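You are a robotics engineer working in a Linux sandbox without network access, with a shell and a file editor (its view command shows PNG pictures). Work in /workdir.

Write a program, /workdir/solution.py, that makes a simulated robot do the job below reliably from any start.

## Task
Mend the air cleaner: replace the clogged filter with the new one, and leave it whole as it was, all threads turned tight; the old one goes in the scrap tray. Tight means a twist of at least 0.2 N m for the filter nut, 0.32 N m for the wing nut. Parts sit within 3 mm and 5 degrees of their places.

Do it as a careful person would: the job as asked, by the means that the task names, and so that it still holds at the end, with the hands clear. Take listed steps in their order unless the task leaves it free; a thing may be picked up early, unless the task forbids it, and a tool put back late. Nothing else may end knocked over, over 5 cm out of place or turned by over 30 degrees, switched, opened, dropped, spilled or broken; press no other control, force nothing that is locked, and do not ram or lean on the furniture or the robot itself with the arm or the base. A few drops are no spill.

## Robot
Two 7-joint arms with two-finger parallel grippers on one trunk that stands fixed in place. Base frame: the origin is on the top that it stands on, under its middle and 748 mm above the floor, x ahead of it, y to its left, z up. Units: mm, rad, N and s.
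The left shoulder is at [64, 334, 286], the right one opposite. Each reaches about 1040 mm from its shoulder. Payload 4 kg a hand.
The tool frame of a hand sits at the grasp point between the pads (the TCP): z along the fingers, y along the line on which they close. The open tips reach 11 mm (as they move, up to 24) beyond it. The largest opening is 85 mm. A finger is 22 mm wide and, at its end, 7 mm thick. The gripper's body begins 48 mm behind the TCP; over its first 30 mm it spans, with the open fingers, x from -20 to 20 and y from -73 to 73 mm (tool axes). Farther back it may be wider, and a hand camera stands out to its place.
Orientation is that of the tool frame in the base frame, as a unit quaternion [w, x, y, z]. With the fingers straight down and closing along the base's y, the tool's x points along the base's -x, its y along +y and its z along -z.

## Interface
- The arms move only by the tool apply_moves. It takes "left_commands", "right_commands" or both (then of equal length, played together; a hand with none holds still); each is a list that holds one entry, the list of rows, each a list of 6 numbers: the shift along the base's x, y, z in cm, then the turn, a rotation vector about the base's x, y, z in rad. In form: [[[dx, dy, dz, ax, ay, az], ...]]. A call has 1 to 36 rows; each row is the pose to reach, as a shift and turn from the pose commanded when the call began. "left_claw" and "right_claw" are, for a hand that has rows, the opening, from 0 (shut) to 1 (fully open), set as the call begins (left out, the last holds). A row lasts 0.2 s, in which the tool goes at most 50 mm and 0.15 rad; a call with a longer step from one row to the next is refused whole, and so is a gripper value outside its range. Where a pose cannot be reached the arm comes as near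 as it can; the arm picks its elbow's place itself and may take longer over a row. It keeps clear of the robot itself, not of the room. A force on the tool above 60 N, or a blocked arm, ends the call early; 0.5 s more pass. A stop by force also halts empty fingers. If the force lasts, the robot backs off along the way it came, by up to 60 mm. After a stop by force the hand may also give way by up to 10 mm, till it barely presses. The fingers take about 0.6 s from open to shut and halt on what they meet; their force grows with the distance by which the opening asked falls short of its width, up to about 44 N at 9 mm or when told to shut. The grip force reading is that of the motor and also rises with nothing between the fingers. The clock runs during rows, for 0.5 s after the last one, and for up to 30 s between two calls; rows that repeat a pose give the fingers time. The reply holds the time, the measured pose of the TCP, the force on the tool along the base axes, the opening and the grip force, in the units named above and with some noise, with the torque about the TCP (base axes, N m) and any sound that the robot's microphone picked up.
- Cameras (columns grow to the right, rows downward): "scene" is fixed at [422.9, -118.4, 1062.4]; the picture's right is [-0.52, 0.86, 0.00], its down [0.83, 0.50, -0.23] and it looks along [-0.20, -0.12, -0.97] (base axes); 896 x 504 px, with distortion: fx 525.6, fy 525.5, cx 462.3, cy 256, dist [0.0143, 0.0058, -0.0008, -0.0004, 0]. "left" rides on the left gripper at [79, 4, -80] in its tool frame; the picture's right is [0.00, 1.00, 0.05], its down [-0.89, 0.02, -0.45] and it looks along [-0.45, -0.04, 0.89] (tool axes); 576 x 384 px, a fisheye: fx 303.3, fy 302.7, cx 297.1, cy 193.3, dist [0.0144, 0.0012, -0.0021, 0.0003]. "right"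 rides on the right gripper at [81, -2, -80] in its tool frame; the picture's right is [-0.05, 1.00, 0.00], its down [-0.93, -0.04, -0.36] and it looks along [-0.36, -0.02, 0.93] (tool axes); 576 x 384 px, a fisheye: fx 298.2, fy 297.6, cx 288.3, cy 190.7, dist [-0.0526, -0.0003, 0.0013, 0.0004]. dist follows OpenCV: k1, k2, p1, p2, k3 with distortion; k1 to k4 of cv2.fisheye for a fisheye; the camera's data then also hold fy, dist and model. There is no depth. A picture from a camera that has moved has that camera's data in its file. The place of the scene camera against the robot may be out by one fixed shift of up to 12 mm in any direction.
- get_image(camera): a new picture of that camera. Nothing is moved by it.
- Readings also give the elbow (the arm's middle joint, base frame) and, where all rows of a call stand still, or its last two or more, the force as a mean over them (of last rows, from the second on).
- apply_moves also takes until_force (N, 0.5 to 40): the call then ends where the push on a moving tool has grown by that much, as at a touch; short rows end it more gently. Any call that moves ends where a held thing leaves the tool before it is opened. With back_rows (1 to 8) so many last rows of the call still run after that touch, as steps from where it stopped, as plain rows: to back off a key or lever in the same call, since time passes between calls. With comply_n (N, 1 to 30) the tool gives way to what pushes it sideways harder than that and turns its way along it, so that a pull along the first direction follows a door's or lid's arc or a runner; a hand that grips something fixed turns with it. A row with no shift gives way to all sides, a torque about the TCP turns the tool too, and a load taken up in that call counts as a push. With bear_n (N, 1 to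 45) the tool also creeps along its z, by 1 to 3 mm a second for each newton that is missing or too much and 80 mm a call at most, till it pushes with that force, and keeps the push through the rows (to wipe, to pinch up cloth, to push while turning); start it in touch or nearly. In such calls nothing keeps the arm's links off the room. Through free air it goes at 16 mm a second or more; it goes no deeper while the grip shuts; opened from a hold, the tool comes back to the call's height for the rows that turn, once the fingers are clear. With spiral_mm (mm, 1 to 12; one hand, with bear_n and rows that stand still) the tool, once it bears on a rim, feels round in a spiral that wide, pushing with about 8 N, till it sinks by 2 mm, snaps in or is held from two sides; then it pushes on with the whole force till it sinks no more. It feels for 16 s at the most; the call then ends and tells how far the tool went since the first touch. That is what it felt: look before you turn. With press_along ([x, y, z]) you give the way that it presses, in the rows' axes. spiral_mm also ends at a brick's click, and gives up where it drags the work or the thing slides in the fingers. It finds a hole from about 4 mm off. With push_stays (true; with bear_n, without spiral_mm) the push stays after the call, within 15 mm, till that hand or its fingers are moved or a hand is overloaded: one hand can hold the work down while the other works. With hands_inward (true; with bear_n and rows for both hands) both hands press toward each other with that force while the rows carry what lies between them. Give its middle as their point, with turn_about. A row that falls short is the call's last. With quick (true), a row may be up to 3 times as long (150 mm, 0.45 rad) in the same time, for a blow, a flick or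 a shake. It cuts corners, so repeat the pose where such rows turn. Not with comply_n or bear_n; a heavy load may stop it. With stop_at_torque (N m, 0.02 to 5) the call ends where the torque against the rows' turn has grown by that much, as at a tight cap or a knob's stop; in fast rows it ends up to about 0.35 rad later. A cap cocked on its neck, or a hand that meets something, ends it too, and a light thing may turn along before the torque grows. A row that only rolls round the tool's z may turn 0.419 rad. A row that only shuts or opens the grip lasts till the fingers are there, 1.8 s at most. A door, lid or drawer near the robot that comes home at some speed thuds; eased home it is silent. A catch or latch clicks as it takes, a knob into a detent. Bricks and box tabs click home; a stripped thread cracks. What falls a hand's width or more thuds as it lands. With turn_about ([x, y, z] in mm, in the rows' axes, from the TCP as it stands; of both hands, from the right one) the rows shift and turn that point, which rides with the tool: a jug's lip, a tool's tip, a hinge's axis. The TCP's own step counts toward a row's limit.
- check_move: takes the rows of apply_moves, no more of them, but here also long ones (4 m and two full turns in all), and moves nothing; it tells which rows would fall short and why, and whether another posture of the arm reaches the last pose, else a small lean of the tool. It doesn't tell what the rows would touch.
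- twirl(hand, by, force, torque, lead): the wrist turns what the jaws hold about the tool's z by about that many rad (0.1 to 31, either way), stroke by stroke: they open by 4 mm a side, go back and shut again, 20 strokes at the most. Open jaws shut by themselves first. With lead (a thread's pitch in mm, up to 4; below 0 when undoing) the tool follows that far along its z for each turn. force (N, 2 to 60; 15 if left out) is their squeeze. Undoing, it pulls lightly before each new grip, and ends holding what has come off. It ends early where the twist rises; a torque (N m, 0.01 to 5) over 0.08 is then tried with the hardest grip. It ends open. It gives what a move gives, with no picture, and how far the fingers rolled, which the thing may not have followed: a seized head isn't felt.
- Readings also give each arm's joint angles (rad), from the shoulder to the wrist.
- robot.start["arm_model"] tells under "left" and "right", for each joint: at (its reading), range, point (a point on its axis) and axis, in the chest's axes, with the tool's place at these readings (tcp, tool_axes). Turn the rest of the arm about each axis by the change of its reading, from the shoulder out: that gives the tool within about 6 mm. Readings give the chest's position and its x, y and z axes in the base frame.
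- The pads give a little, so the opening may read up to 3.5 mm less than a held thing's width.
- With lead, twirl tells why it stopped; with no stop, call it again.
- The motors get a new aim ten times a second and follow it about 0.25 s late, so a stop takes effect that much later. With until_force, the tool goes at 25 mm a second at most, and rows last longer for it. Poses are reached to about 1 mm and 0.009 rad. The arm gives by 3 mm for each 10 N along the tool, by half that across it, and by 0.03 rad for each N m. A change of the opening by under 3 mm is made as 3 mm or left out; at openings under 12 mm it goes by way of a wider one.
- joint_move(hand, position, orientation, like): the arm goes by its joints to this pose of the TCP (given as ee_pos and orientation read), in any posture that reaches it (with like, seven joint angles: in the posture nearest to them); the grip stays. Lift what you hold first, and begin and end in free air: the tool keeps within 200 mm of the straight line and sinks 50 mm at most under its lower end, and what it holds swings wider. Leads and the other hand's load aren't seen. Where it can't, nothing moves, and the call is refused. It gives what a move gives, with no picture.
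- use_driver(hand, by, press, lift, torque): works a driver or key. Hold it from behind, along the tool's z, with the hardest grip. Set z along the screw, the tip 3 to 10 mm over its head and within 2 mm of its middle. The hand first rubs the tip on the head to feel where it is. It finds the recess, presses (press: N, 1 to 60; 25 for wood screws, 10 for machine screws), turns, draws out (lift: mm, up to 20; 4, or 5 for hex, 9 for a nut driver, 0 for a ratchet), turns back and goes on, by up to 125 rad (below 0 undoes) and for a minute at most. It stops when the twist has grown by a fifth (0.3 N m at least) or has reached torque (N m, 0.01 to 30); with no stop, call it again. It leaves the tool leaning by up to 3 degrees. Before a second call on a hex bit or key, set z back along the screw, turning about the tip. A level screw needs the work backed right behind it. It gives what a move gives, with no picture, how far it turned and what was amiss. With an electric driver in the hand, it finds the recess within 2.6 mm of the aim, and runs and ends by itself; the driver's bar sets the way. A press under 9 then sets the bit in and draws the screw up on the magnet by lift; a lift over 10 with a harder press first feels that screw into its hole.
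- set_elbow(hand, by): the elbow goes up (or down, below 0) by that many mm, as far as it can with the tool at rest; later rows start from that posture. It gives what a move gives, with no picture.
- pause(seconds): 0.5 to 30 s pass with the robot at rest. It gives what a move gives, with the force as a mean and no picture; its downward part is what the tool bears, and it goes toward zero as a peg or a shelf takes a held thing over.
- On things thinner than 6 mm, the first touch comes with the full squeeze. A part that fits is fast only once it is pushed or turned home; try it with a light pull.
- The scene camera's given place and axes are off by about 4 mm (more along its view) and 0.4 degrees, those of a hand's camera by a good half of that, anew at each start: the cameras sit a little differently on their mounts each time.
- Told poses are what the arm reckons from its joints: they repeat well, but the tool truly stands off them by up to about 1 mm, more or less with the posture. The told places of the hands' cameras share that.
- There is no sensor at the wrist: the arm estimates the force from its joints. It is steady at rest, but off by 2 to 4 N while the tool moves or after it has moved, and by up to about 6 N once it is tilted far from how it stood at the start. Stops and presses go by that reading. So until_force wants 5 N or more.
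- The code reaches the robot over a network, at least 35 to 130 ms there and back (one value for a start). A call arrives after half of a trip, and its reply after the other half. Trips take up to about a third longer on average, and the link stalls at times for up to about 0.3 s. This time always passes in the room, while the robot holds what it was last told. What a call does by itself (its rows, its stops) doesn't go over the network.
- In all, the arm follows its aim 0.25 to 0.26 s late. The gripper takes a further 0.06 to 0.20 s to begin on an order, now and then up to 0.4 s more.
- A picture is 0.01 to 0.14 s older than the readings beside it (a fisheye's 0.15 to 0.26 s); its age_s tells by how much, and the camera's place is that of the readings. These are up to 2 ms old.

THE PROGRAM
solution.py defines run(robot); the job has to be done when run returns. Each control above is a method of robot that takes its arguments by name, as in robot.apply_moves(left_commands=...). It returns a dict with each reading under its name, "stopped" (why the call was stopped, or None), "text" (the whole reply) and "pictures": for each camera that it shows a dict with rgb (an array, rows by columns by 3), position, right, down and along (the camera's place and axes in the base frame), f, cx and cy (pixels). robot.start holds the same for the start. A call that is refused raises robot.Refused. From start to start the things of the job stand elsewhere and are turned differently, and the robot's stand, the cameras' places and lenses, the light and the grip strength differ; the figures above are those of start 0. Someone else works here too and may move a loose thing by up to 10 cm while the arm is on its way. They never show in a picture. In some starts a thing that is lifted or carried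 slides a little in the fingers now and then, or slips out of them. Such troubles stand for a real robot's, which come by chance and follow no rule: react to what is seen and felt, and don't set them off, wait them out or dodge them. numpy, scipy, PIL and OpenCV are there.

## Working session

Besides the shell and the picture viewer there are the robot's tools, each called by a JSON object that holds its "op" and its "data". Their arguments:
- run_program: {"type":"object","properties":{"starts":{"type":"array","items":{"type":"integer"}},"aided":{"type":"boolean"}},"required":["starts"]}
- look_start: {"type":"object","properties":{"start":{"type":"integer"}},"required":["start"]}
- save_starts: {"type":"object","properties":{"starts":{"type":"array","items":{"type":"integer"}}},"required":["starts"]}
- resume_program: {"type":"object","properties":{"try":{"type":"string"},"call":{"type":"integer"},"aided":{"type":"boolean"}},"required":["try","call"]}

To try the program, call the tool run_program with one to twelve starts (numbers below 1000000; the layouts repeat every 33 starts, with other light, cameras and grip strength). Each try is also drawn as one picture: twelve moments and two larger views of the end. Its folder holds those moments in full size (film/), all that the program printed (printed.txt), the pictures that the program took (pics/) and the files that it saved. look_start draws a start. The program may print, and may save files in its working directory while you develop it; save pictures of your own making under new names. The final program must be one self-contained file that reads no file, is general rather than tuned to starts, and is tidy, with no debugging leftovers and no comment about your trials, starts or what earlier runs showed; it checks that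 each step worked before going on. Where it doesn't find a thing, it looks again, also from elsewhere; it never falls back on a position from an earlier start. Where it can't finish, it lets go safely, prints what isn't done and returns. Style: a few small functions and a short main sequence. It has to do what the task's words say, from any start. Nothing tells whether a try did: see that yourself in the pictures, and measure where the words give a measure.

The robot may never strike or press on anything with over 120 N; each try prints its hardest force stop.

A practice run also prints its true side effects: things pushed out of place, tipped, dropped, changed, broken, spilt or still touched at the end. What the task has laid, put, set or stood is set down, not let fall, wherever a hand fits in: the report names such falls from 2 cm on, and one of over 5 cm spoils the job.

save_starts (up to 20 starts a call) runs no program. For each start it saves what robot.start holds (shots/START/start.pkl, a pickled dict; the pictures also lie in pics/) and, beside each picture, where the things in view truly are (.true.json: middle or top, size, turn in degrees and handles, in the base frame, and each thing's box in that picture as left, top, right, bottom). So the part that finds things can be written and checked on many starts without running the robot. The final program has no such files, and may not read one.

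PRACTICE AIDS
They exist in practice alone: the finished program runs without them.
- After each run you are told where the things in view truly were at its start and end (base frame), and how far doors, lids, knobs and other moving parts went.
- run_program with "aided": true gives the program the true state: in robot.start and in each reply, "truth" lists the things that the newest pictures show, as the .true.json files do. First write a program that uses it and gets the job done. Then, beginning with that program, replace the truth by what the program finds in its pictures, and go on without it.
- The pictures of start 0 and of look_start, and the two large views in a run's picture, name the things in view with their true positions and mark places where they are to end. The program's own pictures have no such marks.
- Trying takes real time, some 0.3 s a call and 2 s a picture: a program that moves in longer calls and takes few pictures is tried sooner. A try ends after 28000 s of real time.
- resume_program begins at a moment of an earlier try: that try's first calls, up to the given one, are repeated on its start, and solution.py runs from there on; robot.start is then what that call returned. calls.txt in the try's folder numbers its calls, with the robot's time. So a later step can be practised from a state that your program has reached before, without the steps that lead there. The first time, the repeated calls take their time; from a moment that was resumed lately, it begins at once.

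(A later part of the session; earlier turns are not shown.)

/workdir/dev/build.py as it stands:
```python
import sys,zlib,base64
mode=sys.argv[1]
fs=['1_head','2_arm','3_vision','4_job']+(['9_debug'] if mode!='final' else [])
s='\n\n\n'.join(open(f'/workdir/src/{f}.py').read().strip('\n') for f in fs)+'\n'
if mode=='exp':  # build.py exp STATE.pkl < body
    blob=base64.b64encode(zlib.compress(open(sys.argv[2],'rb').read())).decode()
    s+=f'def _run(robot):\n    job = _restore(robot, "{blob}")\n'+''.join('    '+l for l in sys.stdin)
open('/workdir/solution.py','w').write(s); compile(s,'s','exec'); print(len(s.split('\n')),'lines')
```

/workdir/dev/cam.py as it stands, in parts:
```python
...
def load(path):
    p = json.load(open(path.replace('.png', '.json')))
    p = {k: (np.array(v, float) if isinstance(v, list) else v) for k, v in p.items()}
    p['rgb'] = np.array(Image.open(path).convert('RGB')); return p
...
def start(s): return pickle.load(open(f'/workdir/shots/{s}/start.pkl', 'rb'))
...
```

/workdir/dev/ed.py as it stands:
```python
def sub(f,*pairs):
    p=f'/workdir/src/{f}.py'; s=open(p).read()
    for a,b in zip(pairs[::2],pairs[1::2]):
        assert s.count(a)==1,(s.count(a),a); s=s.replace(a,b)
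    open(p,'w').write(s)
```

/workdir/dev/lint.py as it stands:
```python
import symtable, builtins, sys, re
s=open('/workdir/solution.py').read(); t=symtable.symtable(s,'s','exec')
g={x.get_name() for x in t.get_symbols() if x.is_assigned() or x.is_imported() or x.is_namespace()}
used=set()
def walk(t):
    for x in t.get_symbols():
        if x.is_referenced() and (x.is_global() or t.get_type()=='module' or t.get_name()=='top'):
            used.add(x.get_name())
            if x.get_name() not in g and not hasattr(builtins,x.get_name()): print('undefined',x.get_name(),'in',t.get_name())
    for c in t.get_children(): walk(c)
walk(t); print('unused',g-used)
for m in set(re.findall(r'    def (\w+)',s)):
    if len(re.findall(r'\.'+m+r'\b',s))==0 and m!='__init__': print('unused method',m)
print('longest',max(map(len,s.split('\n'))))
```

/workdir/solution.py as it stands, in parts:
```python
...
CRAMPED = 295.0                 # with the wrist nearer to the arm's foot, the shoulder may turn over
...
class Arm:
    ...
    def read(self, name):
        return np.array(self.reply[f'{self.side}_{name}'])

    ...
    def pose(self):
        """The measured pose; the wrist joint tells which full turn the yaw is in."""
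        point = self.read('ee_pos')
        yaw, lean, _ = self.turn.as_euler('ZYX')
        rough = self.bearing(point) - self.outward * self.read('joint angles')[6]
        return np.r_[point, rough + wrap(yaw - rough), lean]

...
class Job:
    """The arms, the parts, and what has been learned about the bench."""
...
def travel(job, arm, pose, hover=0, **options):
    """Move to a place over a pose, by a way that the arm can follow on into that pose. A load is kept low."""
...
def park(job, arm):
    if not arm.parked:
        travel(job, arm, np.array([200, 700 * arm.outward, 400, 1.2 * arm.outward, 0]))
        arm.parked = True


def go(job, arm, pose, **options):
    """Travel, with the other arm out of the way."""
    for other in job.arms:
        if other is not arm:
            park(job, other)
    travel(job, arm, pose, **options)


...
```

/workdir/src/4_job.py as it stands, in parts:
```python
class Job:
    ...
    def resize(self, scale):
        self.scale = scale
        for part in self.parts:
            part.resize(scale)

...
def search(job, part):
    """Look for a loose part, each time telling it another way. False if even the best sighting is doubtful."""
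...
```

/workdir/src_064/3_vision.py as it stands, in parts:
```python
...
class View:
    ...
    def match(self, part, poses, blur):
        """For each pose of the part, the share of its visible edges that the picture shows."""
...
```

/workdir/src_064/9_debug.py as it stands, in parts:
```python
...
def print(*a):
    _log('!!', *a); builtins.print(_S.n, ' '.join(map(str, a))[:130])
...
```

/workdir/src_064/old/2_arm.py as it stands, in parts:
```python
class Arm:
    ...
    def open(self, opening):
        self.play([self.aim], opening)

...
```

```bash
cd /workdir/runs/064_start544; python - <<'E'
import json,glob,numpy as np,cv2
fs=sorted(glob.glob('pics/*.json'),key=lambda f:int(f.split('/')[1].split('_')[0]))
for f in fs:
    n=int(f.split('/')[1].split('_')[0])
    if 714<n<900:
        j=json.load(open(f)); p=np.array(j['position'])
        print(f[5:-5][:5],*p.round().astype(int),end=' | ')
def g(n): 
    im=cv2.imread(glob.glob(f'pics/{n}_*.png')[0]); cv2.putText(im,str(n),(10,30),0,1,(0,255,0),2); return cv2.resize(im,None,fx=.75,fy=.75)
ns=[445,452,464,469,498,506,520,525,541,550,562,571,664,673,685,694]
cv2.imwrite('/workdir/pics/z.png',np.vstack([np.hstack([g(n) for n in ns[i:i+4]]) for i in range(0,16,4)]))
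E
```

```text
804_r 422 -198 230 | 815_r 358 138 342 | 819_r 358 228 342 | 823_r 407 206 343 | 829_l 464 331 343 | 833_l 409 157 344 | 837_l 464 326 344 | 841_l 424 -38 344 | 845_l 424 52 344 | 849_l 285 -38 344 | 853_l 285 50 344 | 857_l 424 522 344 | 861_l 425 612 344 | 866_l 337 592 344 | 870_l 290 622 344 | 876_r 461 -325 352 | 880_r 444 -228 342 | 884_r 461 -319 352 | 888_r 406 -153 342 | 892_r 421 -606 350 | 896_r 421 -516 350 | 
```

View /workdir/pics/z.png

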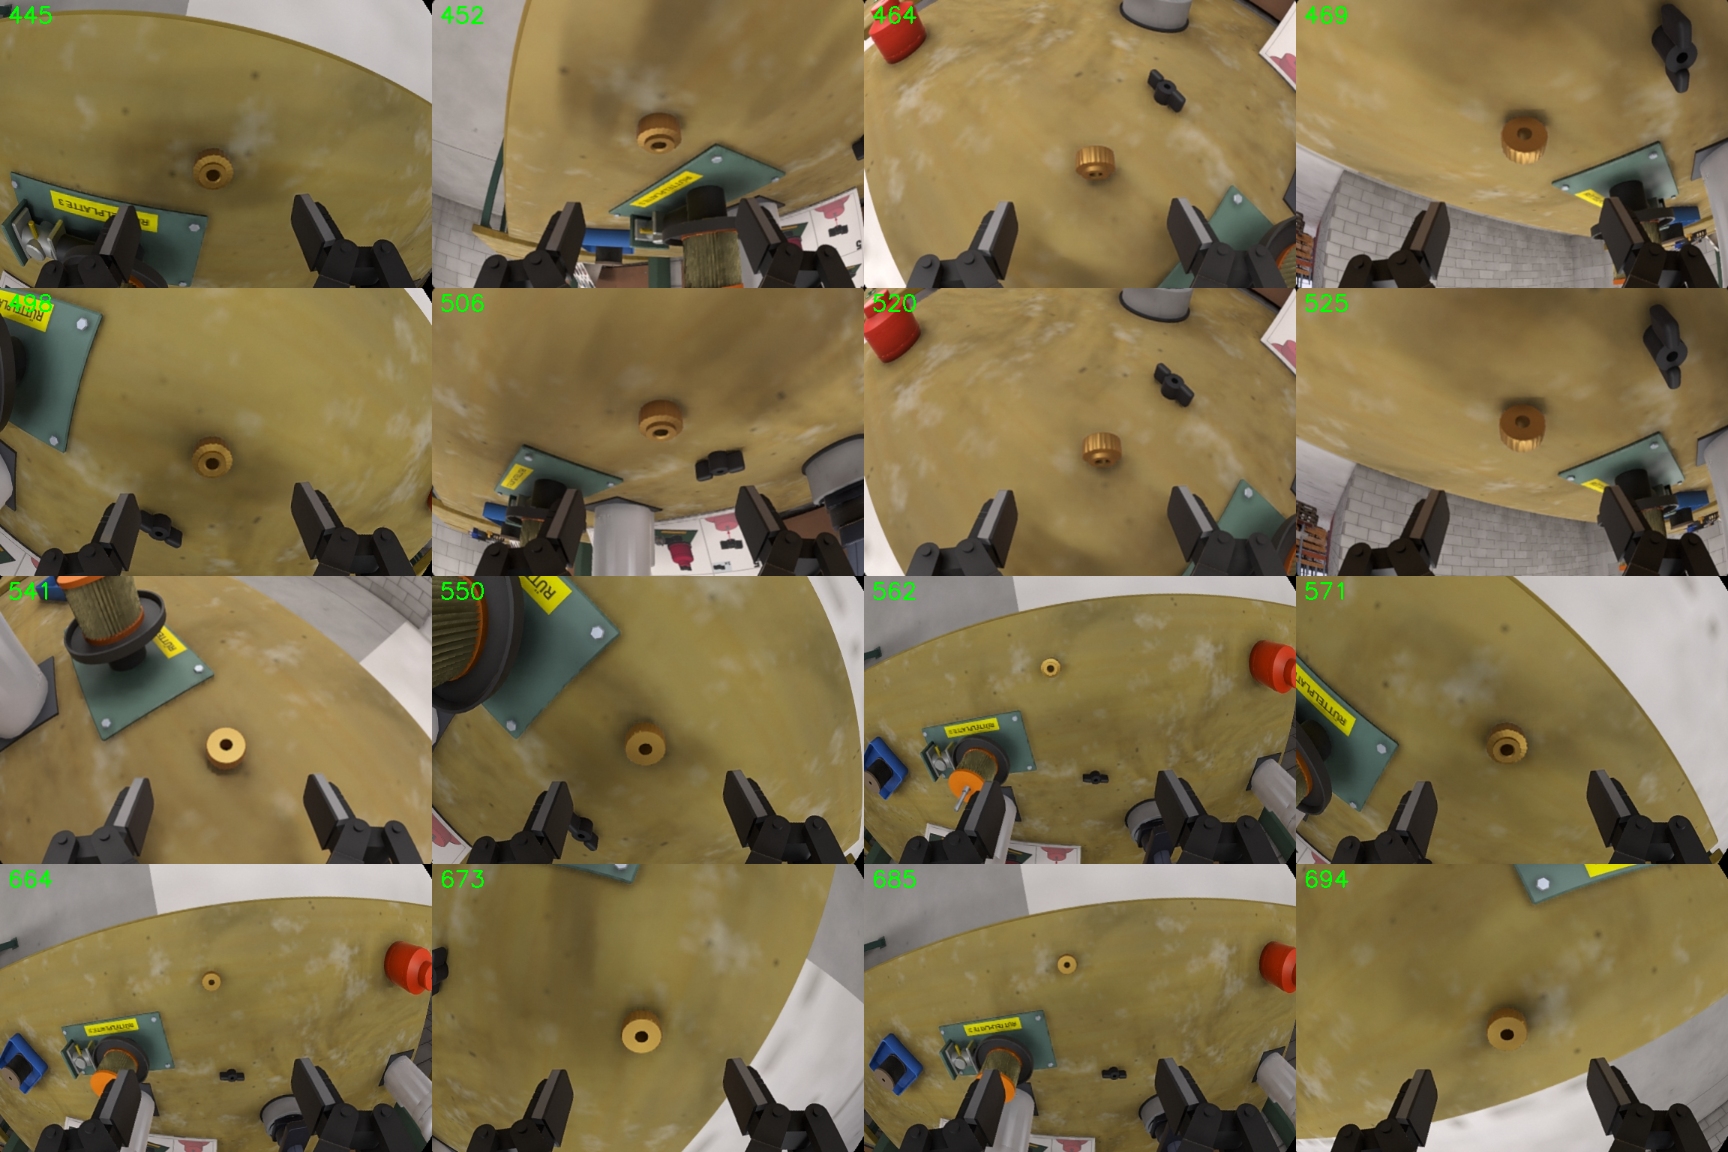

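```bash
cd /workdir/runs; sed -n 503,528p 064_start544/calls.txt | tr '\n' ';'; echo; grep -n -B6 -A3 "something outside" 024_start135/log.txt | cut -c1-230 | head -24; cd ..; python - <<'E'
import glob,re,numpy as np,pickle,collections
from scipy.spatial.transform import Rotation as R
st=pickle.load(open(glob.glob('shots/*/start.pkl')[0],'rb')); M=st['arm_model']
print(M['right']['at'],M['right']['range']); print(np.round(M['right']['point'])); print(np.round(M['right']['axis'],2))
def elbow(side,q):
    m=M[side]; p=np.array(m['point'][3],float)
    for k in (2,1,0):
        p=R.from_rotvec(np.array(m['axis'][k])*(q[k]-m['at'][k])).apply(p-m['point'][k])+m['point'][k]
    return p
rows=[]
for f in sorted(glob.glob('runs/0[456]*/log.txt')):
    for l in open(f):
        m=re.match(r'(\d+) \d+ ([lr]) (\S+) p=(\S+ \S+ \S+) y=(\S+).* q=((?:-?\d\.\d ?){7})',l)
        if m:
            q=[float(x) for x in m[6].split()]; e=elbow({'l':'left','r':'right'}[m[2]],q); rows.append((e[0],f[5:17],m[1],m[2],m[3],m[4],m[6],e.round()))
rows.sort(key=lambda r:r[0]); print(len(rows),np.percentile([r[0] for r in rows],[0.1,1,5,20,50]).round())
for r in rows[:30]: print(*r[1:])
E
```

```text
503 1069.8 s check_move;504 1069.9 s check_move;505 1074.2 s apply_moves;506 1075.5 s apply_moves;507 1075.8 s check_move;508 1078.6 s apply_moves;509 1080.3 s apply_moves;510 1080.4 s get_image;511 1080.9 s check_move;512 1082.0 s apply_moves;513 1082.8 s apply_moves;514 1082.9 s get_image;515 1085.9 s check_move;516 1089.5 s apply_moves;517 1090.3 s apply_moves;518 1091.1 s apply_moves;519 1091.2 s get_image;520 1092.5 s check_move;521 1099.9 s apply_moves;522 1100.7 s apply_moves;523 1106.3 s joint_move;524 1106.8 s check_move;525 1114.0 s apply_moves;526 1114.8 s apply_moves;527 1115.6 s apply_moves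;528 1115.7 s get_image;
253-286 552 l search/overlook/look p=237.0 -211.3 255.8 y=-0.00 F=1 2 -0 Tz=-0.04 w=85.3
254-289 554 l search/overlook/travel p=237.5 -120.3 255.7 y=-0.00 F=3 0 -1 Tz=0.01 w=85.3 q=1.2 0.5 0.1 1.4 -0.0 1.2 -1.2
255-290 555 l search/overlook/look p=237.4 -121.0 255.6 y=-0.00 F=1 -0 -1 Tz=0.01 w=85.3
256-== 291 put_on new filter bench=-7.9 scale=1.083 stud=113.2 83.9 -0.24 2.90
257-293 561 l approach/park/travel p=199.9 700.4 400.0 y=1.20 F=1 0 -2 Tz=0.09 w=85.3 q=-0.4 0.3 1.2 1.4 -0.3 1.7 0.3
258-295 569 r pick/approach/travel p=508.4 -161.8 233.6 y=1.07 l=-0.34 F=1 -0 0 Tz=-0.25 w=85.3 q=0.1 0.3 -0.1 1.8 -0.3 0.8 1.1
259:296 575 r pick/approach/travel p=260.7 219.8 252.5 y=2.32 l=-0.48 F=5 4 1 Tz=0.08 w=86.1 q=0.7 0.4 -0.5 1.7 -0.2 0.5 1.3 stopped in row 27 (right hand): the arm was blocked (hand on something outside); the commanded pose is no
260:!! put_on: the right arm stopped: stopped in row 27 (right hand): the arm was blocked (hand on something outside); the commanded pose is now the measured one
261-!! put_on: row 1 steps farther than a row can; nothing moved
262-!! put_on: row 1 steps farther than a row can; nothing moved
263-!! put_on: row 1 steps farther than a row can; nothing moved
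[0.6339, 0.30665, -0.15691, 1.49941, 0.04904, 1.33884, 2.34607] [[-3.05433, 3.05433], [-2.19911, 2.19911], [-3.05433, 3.05433], [0.03491, 2.53073], [-3.05433, 3.05433], [-2.04204, 2.04204], [-3.05433, 3.05433]]
[[  60. -330. -128.]
 [  63. -334.    0.]
 [ 118. -302.  201.]
 [ 165. -260.  402.]
 [ 302. -110.  354.]
 [ 374.  -37.  330.]
 [ 374.  -37.  162.]]
[[ 0.    0.    1.  ]
 [-0.59  0.81  0.  ]
 [-0.24 -0.18 -0.95]
 [-0.7   0.71  0.05]
 [-0.68 -0.69  0.23]
 [-0.71  0.7  -0.  ]
 [-0.    0.    1.  ]]
8593 [-96. -46.  -7.  88. 137.]
058_start446 403 r pick/approach/travel 238.2 -573.2 353.3 0.7 -1.1 0.6 2.1 0.9 1.4 2.6 [-221. -576.  194.]
053_start410 260 l pick/approach/travel 253.6 564.3 347.9 -2.3 1.0 -2.5 2.2 1.0 1.4 2.3 [-187.  581.  231.]
050_start415 1629 r pick/approach/travel 271.7 -549.1 345.3 0.3 -0.6 0.5 2.2 0.7 1.0 2.5 [-163. -405.  349.]
053_start410 290 l stow/set_down/travel 247.5 403.5 45.1 -2.1 1.9 -1.6 2.3 1.1 1.3 1.0 [-152.  670. -130.]
061_start489 566 r pick/approach/travel 193.8 -105.6 155.4 -0.9 -0.7 -1.9 2.1 -0.1 1.0 1.3 [-122. -123.  318.]
058_start446 349 l look_round/overlook/travel 204.7 614.9 247.0 -2.1 0.9 -1.9 1.9 0.9 1.6 0.0 [-116.  604.  266.]
050_start411 380 l put_on/lower_onto_stud/travel 151.9 -53.8 252.7 2.3 0.7 1.6 1.8 -0.7 1.4 -0.6 [-115.  116.  318.]
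050_start418 463 l put_on/lower_onto_stud/travel 197.4 58.5 247.2 2.3 0.7 1.9 2.0 -0.7 1.5 -0.3 [-113.  115.  318.]
053_start410 141 l invert/topple/travel 286.6 86.2 203.7 -1.0 -0.7 -1.3 2.2 -0.8 1.0 0.2 [-97. 103. 318.]
050_start418 464 l put_on/lower_onto_stud/travel 56.5 -128.8 252.4 2.3 0.6 1.1 1.6 -0.5 1.3 -1.1 [-95. 143. 344.]
063_start530 331 l put_on/lower_onto_stud/travel 151.9 -49.7 248.4 2.3 0.6 1.4 1.8 -0.6 1.3 -0.7 [-94. 142. 344.]
063_start530 352 l put_on/lower_onto_stud/travel 152.2 -49.0 180.9 2.2 0.7 1.4 1.9 -0.7 1.2 -0.6 [-94. 101. 318.]
062_start515 399 l put_on/lower_onto_stud/travel 147.0 -42.4 259.1 2.3 0.6 1.5 1.8 -0.6 1.4 -0.7 [-93. 141. 344.]
050_start411 379 l put_on/lower_onto_stud/travel 166.2 -17.3 252.9 2.3 0.6 1.7 1.9 -0.6 1.4 -0.5 [-92. 141. 344.]
050_start415 1636 r approach/park/travel 200.5 -700.1 399.6 0.3 -0.4 1.0 1.8 0.7 1.2 2.2 [ -89. -385.  390.]
052_start415 43 l stow/set_down/travel 286.3 387.9 69.8 -1.9 1.8 -1.6 2.3 1.0 1.2 1.0 [-84. 715. -89.]
063_start525 319 r pick/approach/travel 343.7 -219.8 202.7 -1.0 -0.6 -1.4 2.4 -0.2 0.5 -0.8 [ -80. -131.  344.]
061_start489 610 r put_on/lower_onto_stud/travel 73.1 171.7 258.2 -1.1 -0.7 -2.1 1.3 -0.6 1.4 -1.1 [-78. -91. 318.]
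050_start418 485 l put_on/lower_onto_stud/travel 56.9 -127.9 186.3 2.2 0.6 0.9 1.7 -0.5 1.1 -1.1 [-76. 130. 344.]
046_start401 471 r withdraw/park/travel 200.7 -699.9 399.7 1.0 -0.7 1.4 1.4 0.7 1.9 -0.7 [ -75. -560.  326.]
050_start419 500 r withdraw/park/travel 199.8 -700.7 400.5 1.0 -0.7 1.4 1.4 0.7 1.9 -0.7 [ -75. -560.  326.]
062_start514 10 r survey/park/travel 199.1 -700.6 400.0 1.0 -0.7 1.4 1.4 0.7 1.9 -0.7 [ -75. -560.  326.]
063_start533 507 r withdraw/park/travel 200.1 -699.6 401.6 1.0 -0.7 1.4 1.4 0.7 1.9 -0.7 [ -75. -560.  326.]
063_start528 394 l approach/park/travel 199.9 699.7 399.5 1.0 -0.7 1.4 1.4 0.7 1.9 -0.7 [-75. 560. 326.]
043_start350 437 l put_on/lower_onto_stud/travel 146.0 -41.3 188.7 2.2 0.6 1.3 1.9 -0.6 1.1 -0.7 [-75. 128. 344.]
050_start411 401 l put_on/lower_onto_stud/travel 151.6 -53.3 183.7 2.2 0.6 1.3 1.9 -0.7 1.2 -0.6 [-75. 128. 344.]
054_start431 377 l put_on/lower_onto_stud/travel 151.0 -49.2 180.7 2.2 0.6 1.3 1.9 -0.6 1.1 -0.7 [-75. 128. 344.]
054_start431 387 l put_on/lower_onto_stud 150.4 -49.1 165.1 2.2 0.6 1.3 1.9 -0.7 1.1 -0.8  [-75. 128. 344.]
063_start525 440 l put_on/lower_onto_stud/travel 155.7 -66.9 247.5 2.2 0.6 1.3 1.7 -0.6 1.3 -0.7 [-75. 128. 344.]
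062_start515 420 l put_on/lower_onto_stud/travel 146.2 -42.6 188.3 2.2 0.6 1.4 1.9 -0.7 1.2 -0.6 [-74. 127. 344.]
```

```bash
cd /workdir; cat > dev/flip.py <<'E'
import glob,re,numpy as np,collections,sys
C=collections.Counter(); N=collections.Counter(); ex=[]
for f in sorted(sum((glob.glob(f'/workdir/runs/{r}_*/log.txt') for r in sys.argv[1:]),[])):
    last={}; pos={}
    for l in open(f):
        m=re.match(r'(\d+) \d+ ([lr]) (\S+) p=(\S+ \S+ \S+) y=(\S+)',l)
        if 'joint_move' in l: last['l' if "'left'" in l else 'r']=[9,1,0]; pos['l' if "'left'" in l else 'r']='JM'; N['jm']+=1
        if not m: continue
        q=re.search(r' q=((?:-?\d\.\d ?){7})',l)
        if q:
            q=[float(x) for x in q[1].split()]; p=last.get(m[2],[0,1,0]); N[m[3]]+=1
            if q[1]<-0.15 and p[1]>=-0.15: C[m[3]]+=1; ex.append((f.split('/')[3],m[1],m[2],m[3],pos.get(m[2]),p[:4],'->',m[4],q[:4]))
            last[m[2]]=q
        pos[m[2]]=m[4]+' y'+m[5]
print({k:(C[k],N[k]) for k in C},N['jm'])
for e in ex[-45:]: print(*e)
E
python dev/flip.py 043 044 045 046 050 054 062 063 | cut -c1-420
```

```text
{'survey/travel': (136, 336), 'overlook/park/travel': (29, 166), 'approach/park/travel': (32, 223), 'withdraw/park/travel': (27, 72), 'stow/set_down/travel': (3, 441), 'pick/approach/travel': (2, 801)} 68
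062_start517 129 l stow/set_down/travel 57.3 -128.6 244.3 y-0.00 [2.0, 0.5, 0.7, 1.6] -> 356.2 324.1 323.8 [1.8, -0.5, 1.2, 1.9]
062_start518 2 l survey/travel None [0, 1, 0] -> 299.7 420.4 399.7 [0.3, -0.2, 0.6, 1.7]
062_start518 6 r survey/travel None [0, 1, 0] -> 299.7 -420.1 400.1 [0.3, -0.2, 0.6, 1.7]
062_start518 253 l approach/park/travel 322.7 483.4 340.6 y1.20 [0.5, -0.1, 1.0, 1.8] -> 200.2 699.4 400.3 [1.0, -0.4, 1.8, 1.4]
062_start519 2 l survey/travel None [0, 1, 0] -> 299.7 420.5 399.5 [0.4, -0.2, 0.6, 1.7]
062_start519 6 r survey/travel None [0, 1, 0] -> 299.8 -420.2 399.5 [0.4, -0.2, 0.6, 1.7]
062_start520 2 l survey/travel None [0, 1, 0] -> 299.4 419.6 400.1 [0.6, -0.2, 0.7, 1.7]
062_start520 6 r survey/travel None [0, 1, 0] -> 299.9 -420.1 400.0 [0.0, -0.2, 0.3, 1.7]
062_start521 8 r survey/travel None [0, 1, 0] -> 299.5 -419.7 400.1 [0.3, -0.2, 0.6, 1.7]
063_start522 6 r survey/travel None [0, 1, 0] -> 300.0 -420.5 400.1 [0.4, -0.2, 0.6, 1.7]
063_start523 2 r survey/travel None [0, 1, 0] -> 300.6 -420.4 399.8 [0.4, -0.2, 0.6, 1.7]
063_start523 6 l survey/travel None [0, 1, 0] -> 299.9 419.9 400.1 [-0.0, -0.2, 0.3, 1.7]
063_start523 148 l overlook/park/travel 199.6 -235.7 238.3 y0.00 [1.6, 0.7, 0.5, 1.1] -> 199.5 700.0 399.2 [1.0, -0.6, 1.5, 1.4]
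063_start523 170 r overlook/park/travel 326.3 207.6 238.1 y-0.00 [1.2, 0.8, 0.3, 1.0] -> 199.6 -699.8 398.8 [1.0, -0.4, 1.8, 1.4]
063_start523 536 l overlook/park/travel 200.5 -235.0 238.8 y0.00 [1.4, 0.7, 0.2, 1.0] -> 200.0 699.5 400.2 [1.0, -0.4, 1.8, 1.4]
063_start523 656 r overlook/park/travel 325.9 207.1 238.5 y0.01 [1.3, 0.8, 0.4, 1.0] -> 199.4 -700.6 399.3 [1.0, -0.5, 1.7, 1.4]
063_start523 924 l overlook/park/travel 200.3 -234.6 238.2 y0.00 [1.4, 0.7, 0.2, 1.1] -> 200.9 699.9 400.8 [1.0, -0.4, 1.7, 1.4]
063_start523 1140 r overlook/park/travel 325.3 207.6 239.0 y0.00 [1.3, 0.8, 0.3, 1.0] -> 200.1 -700.3 399.6 [1.0, -0.4, 1.8, 1.4]
063_start525 2 r survey/travel None [0, 1, 0] -> 300.0 -419.2 400.5 [0.2, -0.2, 0.4, 1.7]
063_start525 6 l survey/travel None [0, 1, 0] -> 299.8 420.2 399.7 [0.2, -0.2, 0.5, 1.7]
063_start525 246 l overlook/park/travel 232.0 -363.2 102.7 y-1.33 [1.4, 1.0, 0.3, 0.9] -> 201.0 666.1 390.5 [0.9, -0.5, 1.4, 1.5]
063_start525 319 r pick/approach/travel 199.8 -700.2 399.6 y-1.20 [-0.4, 0.3, 1.1, 1.4] -> 343.7 -219.8 202.7 [-1.0, -0.6, -1.4, 2.4]
063_start525 559 l withdraw/park/travel 155.6 -65.5 203.8 y-1.94 [2.1, 0.6, 1.3, 1.9] -> 199.7 700.8 399.1 [1.0, -0.4, 1.7, 1.4]
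063_start526 2 l survey/travel None [0, 1, 0] -> 300.3 420.3 399.8 [0.5, -0.2, 0.6, 1.7]
063_start526 6 r survey/travel None [0, 1, 0] -> 299.5 -421.0 399.7 [0.4, -0.2, 0.6, 1.7]
063_start526 251 l approach/park/travel 203.9 -29.3 257.5 y0.00 [1.4, 0.2, 0.2, 1.8] -> 199.5 699.5 399.2 [1.0, -0.4, 1.8, 1.4]
063_start527 8 r survey/travel None [0, 1, 0] -> 299.2 -420.2 399.9 [-0.0, -0.2, 0.3, 1.7]
063_start528 2 r survey/travel None [0, 1, 0] -> 299.8 -419.9 400.8 [-0.0, -0.2, 0.3, 1.7]
063_start528 6 l survey/travel None [0, 1, 0] -> 299.7 420.1 400.1 [0.3, -0.2, 0.5, 1.7]
063_start528 227 l approach/park/travel 361.3 374.0 303.4 y1.20 [0.7, -0.0, 0.9, 1.9] -> 200.6 699.6 401.1 [1.0, -0.5, 1.7, 1.4]
063_start528 394 l approach/park/travel 82.9 -188.2 174.5 y1.44 [1.4, 0.6, -0.2, 1.4] -> 199.9 699.7 399.5 [1.0, -0.7, 1.4, 1.4]
063_start528 538 l withdraw/park/travel 82.7 -187.6 214.1 y0.26 [2.0, 0.7, 0.8, 1.5] -> 200.3 700.7 399.8 [1.0, -0.6, 1.5, 1.4]
063_start529 2 r survey/travel None [0, 1, 0] -> 300.1 -420.1 400.1 [0.8, -0.3, 0.8, 1.7]
063_start529 6 l survey/travel None [0, 1, 0] -> 299.3 420.7 399.6 [0.3, -0.2, 0.5, 1.7]
063_start529 177 l overlook/park/travel 240.0 -241.1 63.4 y-0.06 [1.5, 1.0, 0.5, 1.2] -> 199.6 699.5 399.8 [1.0, -0.5, 1.7, 1.4]
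063_start529 476 l withdraw/park/travel 136.5 -159.2 200.9 y-2.01 [1.8, 0.6, 0.7, 1.6] -> 199.3 700.0 399.4 [1.0, -0.4, 1.8, 1.4]
063_start530 212 l approach/park/travel 240.9 -242.5 242.6 y0.00 [1.5, 0.8, 0.5, 1.0] -> 200.6 699.7 400.9 [1.0, -0.6, 1.5, 1.4]
063_start530 458 l withdraw/park/travel 151.5 -49.0 206.7 y-2.17 [2.2, 0.7, 1.4, 1.9] -> 199.9 700.3 399.1 [1.0, -0.4, 1.8, 1.4]
063_start531 2 l survey/travel None [0, 1, 0] -> 299.3 420.0 400.2 [-0.0, -0.2, 0.3, 1.7]
063_start531 6 r survey/travel None [0, 1, 0] -> 299.8 -420.0 400.1 [0.4, -0.2, 0.6, 1.7]
063_start532 2 l survey/travel None [0, 1, 0] -> 300.4 419.7 399.6 [0.5, -0.2, 0.7, 1.7]
063_start532 6 r survey/travel None [0, 1, 0] -> 300.2 -420.4 400.0 [0.4, -0.2, 0.6, 1.7]
063_start533 2 l survey/travel None [0, 1, 0] -> 300.3 420.1 400.1 [0.8, -0.3, 0.8, 1.7]
063_start533 6 r survey/travel None [0, 1, 0] -> 299.8 -420.4 399.9 [0.4, -0.2, 0.6, 1.7]
063_start533 507 r withdraw/park/travel 142.0 216.6 216.4 y-1.81 [1.4, 0.7, -0.1, 1.3] -> 200.1 -699.6 401.6 [1.0, -0.7, 1.4, 1.4]
```

```bash
cd /workdir/dev; python - <<'E'
from ed import sub
sub('2_arm',
"""        radius = min(*norm(ends[:, :2] - self.foot, axis=1), CRAMPED + 10)
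""","""        radius = min(*norm(ends[:, :2] - self.foot, axis=1), max(CRAMPED + 10, pose[2]))  # wider when high up
""")
E
cd ..; python dev/build.py final; cat >> solution.py <<'E'


def run(robot):
    job = Job(robot)
    job.stud = np.array([150., 0]); job.tray.pose[:2] = 150, 0; job.new.pose[:2] = 150, 0
    for arm in sorted(job.arms, key=lambda arm: -arm.aim[1] * arm.outward):
        travel(job, arm, np.array([300, 420 * arm.outward, 400, 0, 0]))
    for arm in job.arms:
        for x, y, z, yaw in ((300, 130, 400, 0), (200, -236, 240, 0), (326, -207, 240, 0), (232, -363, 215, -1.3), (155, -65, 215, -1.9), (204, -29, 257, 0), (83, -188, 215, 0.3), (320, -200, 215, -1.1), (151, -49, 215, -2.2), (300, 110, 240, 0), (379, 324, 240, 0)):
            try:
                go(job, arm, np.array([x, y * arm.outward, z, yaw * arm.outward, 0.]))
                q = arm.read('joint angles')[:4].round(1)
                park(job, arm)
                print(arm.side[0], x, y, *q, '->', *arm.read('joint angles')[:4].round(1))
            except job.troubles as e: print(x, y, str(e)[:150])
E
```

```text
1216 lines
```

{"op": "run_program", "data": {"starts": [544,533], "aided": true}}

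```text
start 544: the program ran to its end; ended at 274 s after 146 calls; force stops 0; side effects: none; picture: runs/065_start544/film.png
truly, at the start (base frame, mm): new filter middle [202.0, 10.0, 29.0], turned 179.0 degrees; filter cover middle [205.0, 305.0, 99.0], turned 96.0 degrees; wing nut middle [205.0, 305.0, 160.0], turned 3.0 degrees; cleaner scrap top [158.0, 614.0, 1.0], turned 124.0 degrees
truly, at the end (base frame, mm): new filter middle [202.0, 10.0, 29.0], turned 179.0 degrees; filter cover middle [205.0, 305.0, 99.0], turned 96.0 degrees; wing nut middle [205.0, 305.0, 160.0], turned 3.0 degrees; cleaner scrap top [158.0, 614.0, 1.0], turned 124.0 degrees; scrap tray middle [158.0, 614.0, 15.0], turned 124.0 degrees
l 300 130 -0.1 0.0 -0.8 1.5 -> -1.1 0.2 0.2 1.3
l 200 -236 1.0 0.8 -0.8 1.0 -> -1.5 0.2 -0.4 1.3
l 326 -207 0.8 0.9 -0.9 0.9 -> -1.8 0.3 -0.9 1.3
232 -363 the left arm has no way to where it has to go
l 155 -65 0.6 0.6 -1.2 1.7 -> -1.6 0.2 -0.5 1.3
l 204 -29 0.4 0.5 -1.1 1.7 -> -1.8 0.3 -0.9 1.3
l 83 -188 1.0 0.8 -1.0 1.4 -> -2.0 0.4 -1.2 1.3
l 320 -200 0.7 0.9 -1.0 1.0 -> -1.8 0.3 -0.8 1.3
l 151 -49 0.5 0.6 -1.2 1.8 -> -1.5 0.2 -0.4 1.3
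l 300 110 -0.2 0.3 -1.1 1.9 -> -1.6 0.2 -0.5 1.3
l 379 324 -0.9 0.2 -1.1 2.0 -> -1.6 0.2 -0.6 1.3
r 300 130 0.8 -0.0 0.1 1.6 -> -0.4 0.3 1.2 1.4
r 200 -236 1.3 0.7 -0.1 1.0 -> -0.6 0.2 0.8 1.4
r 326 -207 1.0 0.8 -0.3 1.0 -> -0.8 0.2 0.5 1.4
232 -363 the right arm has no way to where it has to go
r 155 -65 0.8 0.4 -0.8 1.8 -> -0.9 0.2 0.4 1.3
r 204 -29 0.6 0.4 -0.9 1.7 -> -1.3 0.2 -0.1 1.3
r 83 -188 1.0 0.7 -0.9 1.4 -> -1.8 0.3 -0.9 1.3
r 320 -200 0.7 1.0 -1.0 1.0 -> -1.8 0.3 -0.8 1.3
r 151 -49 0.5 0.6 -1.2 1.8 -> -1.5 0.2 -0.4 1.3
r 300 110 -0.2 0.3 -1.1 1.9 -> -1.6 0.2 -0.5 1.3
r 379 324 -0.9 0.2 -1.0 1.9 -> -1.6 0.2 -0.6 1.3

start 533: the program ran to its end; ended at 271 s after 146 calls; force stops 0; side effects: none; picture: runs/065_start533/film.png
truly, at the start (base frame, mm): new filter middle [252.0, 529.0, 29.0], turned -31.0 degrees; filter cover middle [141.0, 217.0, 94.0], turned -90.0 degrees; wing nut middle [141.0, 217.0, 151.0], turned -90.0 degrees; cleaner scrap top [179.0, -128.0, 3.0], turned -104.0 degrees; leaflet middle [397.0, 247.0, 141.0], turned -88.0 degrees; scrap tray middle [179.0, -128.0, 16.0], turned -104.0 degrees
truly, at the end (base frame, mm): new filter middle [252.0, 529.0, 29.0], turned -31.0 degrees; filter cover middle [141.0, 217.0, 94.0], turned -90.0 degrees; wing nut middle [141.0, 217.0, 151.0], turned -90.0 degrees; cleaner scrap top [179.0, -128.0, 3.0], turned -104.0 degrees
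l 300 130 0.9 -0.0 0.3 1.6 -> -0.3 0.4 1.3 1.4
l 200 -236 1.3 0.7 -0.1 1.0 -> -0.6 0.2 0.8 1.4
l 326 -207 1.0 0.8 -0.4 0.9 -> -0.8 0.2 0.5 1.4
232 -363 the left arm has no way to where it has to go
l 155 -65 0.8 0.5 -0.8 1.7 -> -1.0 0.2 0.3 1.3
l 204 -29 0.5 0.4 -0.9 1.7 -> -1.3 0.2 -0.1 1.3
l 83 -188 1.0 0.7 -0.9 1.4 -> -1.9 0.3 -0.9 1.3
l 320 -200 0.7 0.9 -1.0 1.0 -> -1.8 0.3 -0.8 1.3
l 151 -49 0.5 0.6 -1.2 1.8 -> -1.5 0.2 -0.4 1.3
l 300 110 -0.2 0.3 -1.2 1.9 -> -1.6 0.2 -0.5 1.3
l 379 324 -0.9 0.2 -1.1 2.0 -> -1.6 0.2 -0.6 1.3
r 300 130 0.8 -0.0 0.2 1.6 -> -0.3 0.3 1.2 1.4
r 200 -236 1.3 0.7 -0.1 1.0 -> -0.6 0.2 0.8 1.4
r 326 -207 1.0 0.8 -0.3 0.9 -> -0.8 0.2 0.6 1.4
232 -363 the right arm has no way to where it has to go
r 155 -65 0.8 0.4 -0.8 1.8 -> -0.9 0.2 0.4 1.4
r 204 -29 0.6 0.4 -0.9 1.7 -> -1.3 0.2 -0.1 1.3
r 83 -188 1.0 0.7 -0.9 1.4 -> -1.8 0.3 -0.9 1.3
r 320 -200 0.7 0.9 -1.0 1.0 -> -1.8 0.3 -0.7 1.3
r 151 -49 0.5 0.6 -1.2 1.8 -> -1.5 0.2 -0.4 1.3
r 300 110 -0.2 0.3 -1.1 1.9 -> -1.6 0.2 -0.5 1.3
r 379 324 -0.9 0.2 -1.1 2.0 -> -1.6 0.2 -0.6 1.3
```

```bash
cd /workdir; python dev/build.py final; python dev/lint.py; cp solution.py final_066.py; python dev/build.py debug
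```

```text
1216 lines
unused {'run'}
longest 120
1280 lines
```

{"op": "run_program", "data": {"starts": [546,547,548,549,550,551,552,553,554,555,556,577]}}

```text
start 546: the program ran to its end; ended at 935 s after 507 calls; force stops 0; side effects: none; picture: runs/066_start546/film.png
truly, at the start (base frame, mm): new filter middle [281.0, 163.0, 22.0], turned -4.0 degrees; filter cover middle [209.0, 301.0, 89.0], turned 86.0 degrees; wing nut middle [209.0, 301.0, 149.0], turned 86.0 degrees; cleaner scrap top [166.0, 581.0, -5.0], turned 100.0 degrees; scrap tray middle [166.0, 581.0, 9.0], turned 100.0 degrees
truly, at the end (base frame, mm): new filter middle [209.0, 302.0, 72.0], turned -71.0 degrees; filter cover middle [209.0, 302.0, 89.0], turned 86.0 degrees; filter nut middle [209.0, 301.0, 111.0], turned 64.0 degrees; wing nut middle [209.0, 301.0, 149.0], turned -134.0 degrees; clogged filter middle [164.0, 582.0, 26.0], turned -77.0 degrees; scrap tray middle [166.0, 581.0, 9.0], turned 100.0 degrees
END cpu 59

start 547: the program ran to its end; ended at 899 s after 466 calls; force stops 0; side effects: none; picture: runs/066_start547/film.png
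truly, at the start (base frame, mm): new filter middle [225.0, 194.0, 22.0], turned -36.0 degrees; filter cover middle [156.0, -65.0, 85.0], turned -89.0 degrees; wing nut middle [156.0, -65.0, 142.0], turned -97.0 degrees; cleaner scrap top [206.0, -307.0, -2.0], turned -90.0 degrees; leaflet middle [429.0, -93.0, 135.0], turned -83.0 degrees; scrap tray middle [206.0, -307.0, 11.0], turned -90.0 degrees
truly, at the end (base frame, mm): filter cover middle [156.0, -65.0, 85.0], turned -89.0 degrees; wing nut middle [156.0, -65.0, 140.0], turned -127.0 degrees; clogged filter middle [204.0, -311.0, 26.0], turned -155.0 degrees; cleaner scrap top [206.0, -308.0, -2.0], turned -90.0 degrees
END cpu 48

start 548: the program ran to its end; ended at 903 s after 490 calls; force stops 0; side effects: none; picture: runs/066_start548/film.png
truly, at the start (base frame, mm): new filter middle [133.0, 107.0, 28.0], turned -4.0 degrees; filter cover middle [147.0, -42.0, 92.0], turned -91.0 degrees; wing nut middle [147.0, -42.0, 150.0], turned -173.0 degrees; cleaner scrap top [227.0, -324.0, 2.0], turned -107.0 degrees; leaflet middle [481.0, -186.0, 138.0], turned -92.0 degrees; scrap tray middle [227.0, -324.0, 15.0], turned -107.0 degrees
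truly, at the end (base frame, mm): filter cover middle [147.0, -42.0, 92.0], turned -94.0 degrees; wing nut middle [147.0, -42.0, 149.0], turned -66.0 degrees; clogged filter middle [226.0, -327.0, 32.0], turned -65.0 degrees; cleaner scrap top [228.0, -324.0, 2.0], turned -107.0 degrees
226 scrap: the clogged filter slipped out of the hand
END cpu 85

start 549: the program ran to its end; ended at 1023 s after 563 calls; force stops 0; side effects: none; picture: runs/066_start549/film.png
truly, at the start (base frame, mm): new filter middle [144.0, -246.0, 24.0], turned -70.0 degrees; filter cover middle [216.0, 90.0, 85.0], turned 89.0 degrees; wing nut middle [216.0, 90.0, 139.0], turned 89.0 degrees; cleaner scrap top [250.0, 388.0, -1.0], turned 93.0 degrees; scrap tray middle [250.0, 388.0, 12.0], turned 93.0 degrees
truly, at the end (base frame, mm): new filter middle [215.0, 90.0, 69.0], turned -137.0 degrees; filter cover middle [216.0, 90.0, 85.0], turned 90.0 degrees; filter nut middle [216.0, 90.0, 105.0], turned -138.0 degrees; wing nut middle [216.0, 90.0, 139.0], turned 42.0 degrees; clogged filter middle [249.0, 385.0, 27.0], turned -126.0 degrees; cleaner scrap top [250.0, 388.0, -1.0], turned 93.0 degrees
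END cpu 50

start 550: the program ran to its end; ended at 1110 s after 550 calls; force stops 0; side effects: none; picture: runs/066_start550/film.png
truly, at the start (base frame, mm): new filter middle [99.0, 94.0, 26.0], turned -2.0 degrees; filter cover middle [56.0, -129.0, 87.0], turned -88.0 degrees; wing nut middle [56.0, -129.0, 140.0], turned -88.0 degrees; cleaner scrap top [221.0, -405.0, 1.0], turned -57.0 degrees; leaflet middle [345.0, -46.0, 139.0], turned -86.0 degrees; scrap tray middle [221.0, -405.0, 14.0], turned -57.0 degrees
truly, at the end (base frame, mm): filter cover middle [57.0, -129.0, 87.0], turned -82.0 degrees; wing nut middle [56.0, -129.0, 140.0], turned -31.0 degrees; clogged filter middle [221.0, -402.0, 30.0], turned -178.0 degrees; cleaner scrap top [220.0, -405.0, 1.0], turned -57.0 degrees
277 put_on: the new filter found no footing
280 put_on: the new filter found no footing
287 put_on: the new filter found no footing
291 put_on: the new filter found no footing
294 put_on: the new filter found no footing
297 put_on: the new filter found no footing
END cpu 60

start 551: the program ran to its end; ended at 1175 s after 589 calls; force stops 0; side effects: none; picture: runs/066_start551/film.png
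truly, at the start (base frame, mm): new filter middle [78.0, 553.0, 27.0], turned -137.0 degrees; filter cover middle [96.0, 189.0, 94.0], turned -85.0 degrees; wing nut middle [96.0, 189.0, 152.0], turned -85.0 degrees; cleaner scrap top [254.0, -70.0, 1.0], turned -65.0 degrees; scrap tray middle [254.0, -70.0, 15.0], turned -65.0 degrees; leaflet middle [371.0, 324.0, 130.0], turned -68.0 degrees
truly, at the end (base frame, mm): new filter middle [95.0, 189.0, 76.0], turned 12.0 degrees; filter cover middle [96.0, 190.0, 94.0], turned -85.0 degrees; filter nut middle [96.0, 189.0, 115.0], turned 59.0 degrees; wing nut middle [96.0, 189.0, 152.0], turned 6.0 degrees; clogged filter middle [253.0, -69.0, 31.0], turned -31.0 degrees; cleaner scrap top [254.0, -70.0, 1.0], turned -65.0 degrees
433 put_on: the right arm stopped: stopped in row 1 (right hand): the held thing left the tool; the commanded pose is now the measured
451 put_on: the fingers did not get the wing nut
476 put_on: the right arm stopped: out of reach
END cpu 110

start 552: the program ran to its end; ended at 846 s after 450 calls; force stops 0; side effects: none; picture: runs/066_start552/film.png
truly, at the start (base frame, mm): new filter middle [227.0, 77.0, 18.0], turned 97.0 degrees; filter cover middle [196.0, 212.0, 78.0], turned 88.0 degrees; wing nut middle [196.0, 212.0, 132.0], turned -178.0 degrees; cleaner scrap top [231.0, 525.0, -5.0], turned 73.0 degrees; scrap tray middle [231.0, 525.0, 9.0], turned 73.0 degrees
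truly, at the end (base frame, mm): new filter middle [196.0, 211.0, 63.0], turned 29.0 degrees; filter cover middle [195.0, 212.0, 78.0], turned 87.0 degrees; filter nut middle [196.0, 212.0, 98.0], turned 47.0 degrees; wing nut middle [196.0, 212.0, 131.0], turned 57.0 degrees; clogged filter middle [228.0, 525.0, 23.0], turned -96.0 degrees; scrap tray middle [231.0, 525.0, 9.0], turned 73.0 degrees
END cpu 45

start 553: the program ran to its end; ended at 1056 s after 503 calls; force stops 0; side effects: none; picture: runs/066_start553/film.png
truly, at the start (base frame, mm): new filter middle [203.0, 186.0, 24.0], turned 108.0 degrees; filter cover middle [119.0, 81.0, 86.0], turned -90.0 degrees; wing nut middle [119.0, 81.0, 140.0], turned -90.0 degrees; cleaner scrap top [154.0, -176.0, -1.0], turned -106.0 degrees; leaflet middle [404.0, 15.0, 130.0], turned -104.0 degrees
truly, at the end (base frame, mm): new filter middle [119.0, 82.0, 69.0], turned 33.0 degrees; filter cover middle [119.0, 82.0, 86.0], turned -90.0 degrees; filter nut middle [119.0, 81.0, 106.0], turned -10.0 degrees; wing nut middle [119.0, 81.0, 140.0], turned 0.0 degrees; clogged filter middle [153.0, -178.0, 28.0], turned -71.0 degrees
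END cpu 49

start 554: the program ran to its end; ended at 872 s after 471 calls; force stops 0; side effects: none; picture: runs/066_start554/film.png
truly, at the start (base frame, mm): new filter middle [124.0, 191.0, 25.0], turned -39.0 degrees; filter cover middle [147.0, 65.0, 92.0], turned -89.0 degrees; wing nut middle [147.0, 65.0, 151.0], turned -89.0 degrees; cleaner scrap top [70.0, -169.0, -2.0], turned -102.0 degrees; leaflet middle [475.0, 134.0, 137.0], turned -77.0 degrees
truly, at the end (base frame, mm): new filter middle [147.0, 65.0, 75.0], turned -100.0 degrees; filter cover middle [147.0, 65.0, 92.0], turned -89.0 degrees; filter nut middle [147.0, 65.0, 114.0], turned 24.0 degrees; wing nut middle [147.0, 65.0, 151.0], turned 21.0 degrees; clogged filter middle [68.0, -171.0, 29.0], turned -33.0 degrees; cleaner scrap top [70.0, -169.0, -2.0], turned -102.0 degrees
END cpu 49

start 555: the program ran to its end; ended at 936 s after 451 calls; force stops 0; side effects: none; picture: runs/066_start555/film.png
truly, at the start (base frame, mm): new filter middle [185.0, 484.0, 29.0], turned -9.0 degrees; filter cover middle [72.0, 172.0, 92.0], turned -89.0 degrees; wing nut middle [72.0, 172.0, 148.0], turned -60.0 degrees; cleaner scrap top [12.0, -152.0, 3.0], turned -73.0 degrees; leaflet middle [333.0, 177.0, 130.0], turned -92.0 degrees
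truly, at the end (base frame, mm): new filter middle [72.0, 172.0, 75.0], turned 156.0 degrees; filter cover middle [72.0, 172.0, 92.0], turned -88.0 degrees; filter nut middle [72.0, 172.0, 112.0], turned -47.0 degrees; wing nut middle [72.0, 172.0, 147.0], turned -39.0 degrees; clogged filter middle [11.0, -150.0, 32.0], turned -97.0 degrees; cleaner scrap top [12.0, -152.0, 3.0], turned -73.0 degrees
END cpu 53

start 556: the program ran to its end; ended at 845 s after 427 calls; force stops 0; side effects: none; picture: runs/066_start556/film.png
truly, at the start (base frame, mm): new filter middle [261.0, -413.0, 22.0], turned 136.0 degrees; filter cover middle [186.0, -226.0, 84.0], turned 83.0 degrees; wing nut middle [186.0, -226.0, 140.0], turned -166.0 degrees; cleaner scrap top [221.0, 76.0, -3.0], turned 127.0 degrees
truly, at the end (base frame, mm): filter cover middle [187.0, -226.0, 84.0], turned 80.0 degrees; wing nut middle [186.0, -226.0, 139.0], turned 83.0 degrees; clogged filter middle [220.0, 77.0, 25.0], turned 21.0 degrees; cleaner scrap top [221.0, 76.0, -3.0], turned 127.0 degrees
END cpu 40

start 577: the program ran to its end; ended at 916 s after 455 calls; force stops 0; side effects: none; picture: runs/066_start577/film.png
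truly, at the start (base frame, mm): new filter middle [202.0, 10.0, 29.0], turned 179.0 degrees; filter cover middle [205.0, 305.0, 99.0], turned 96.0 degrees; wing nut middle [205.0, 305.0, 160.0], turned 3.0 degrees; cleaner scrap top [158.0, 614.0, 1.0], turned 124.0 degrees
truly, at the end (base frame, mm): new filter middle [205.0, 305.0, 80.0], turned 111.0 degrees; filter cover middle [205.0, 305.0, 99.0], turned 96.0 degrees; filter nut middle [205.0, 305.0, 121.0], turned 90.0 degrees; wing nut middle [205.0, 305.0, 160.0], turned -177.0 degrees; clogged filter middle [157.0, 614.0, 33.0], turned -83.0 degrees; scrap tray middle [158.0, 614.0, 15.0], turned 124.0 degrees
END cpu 44
```

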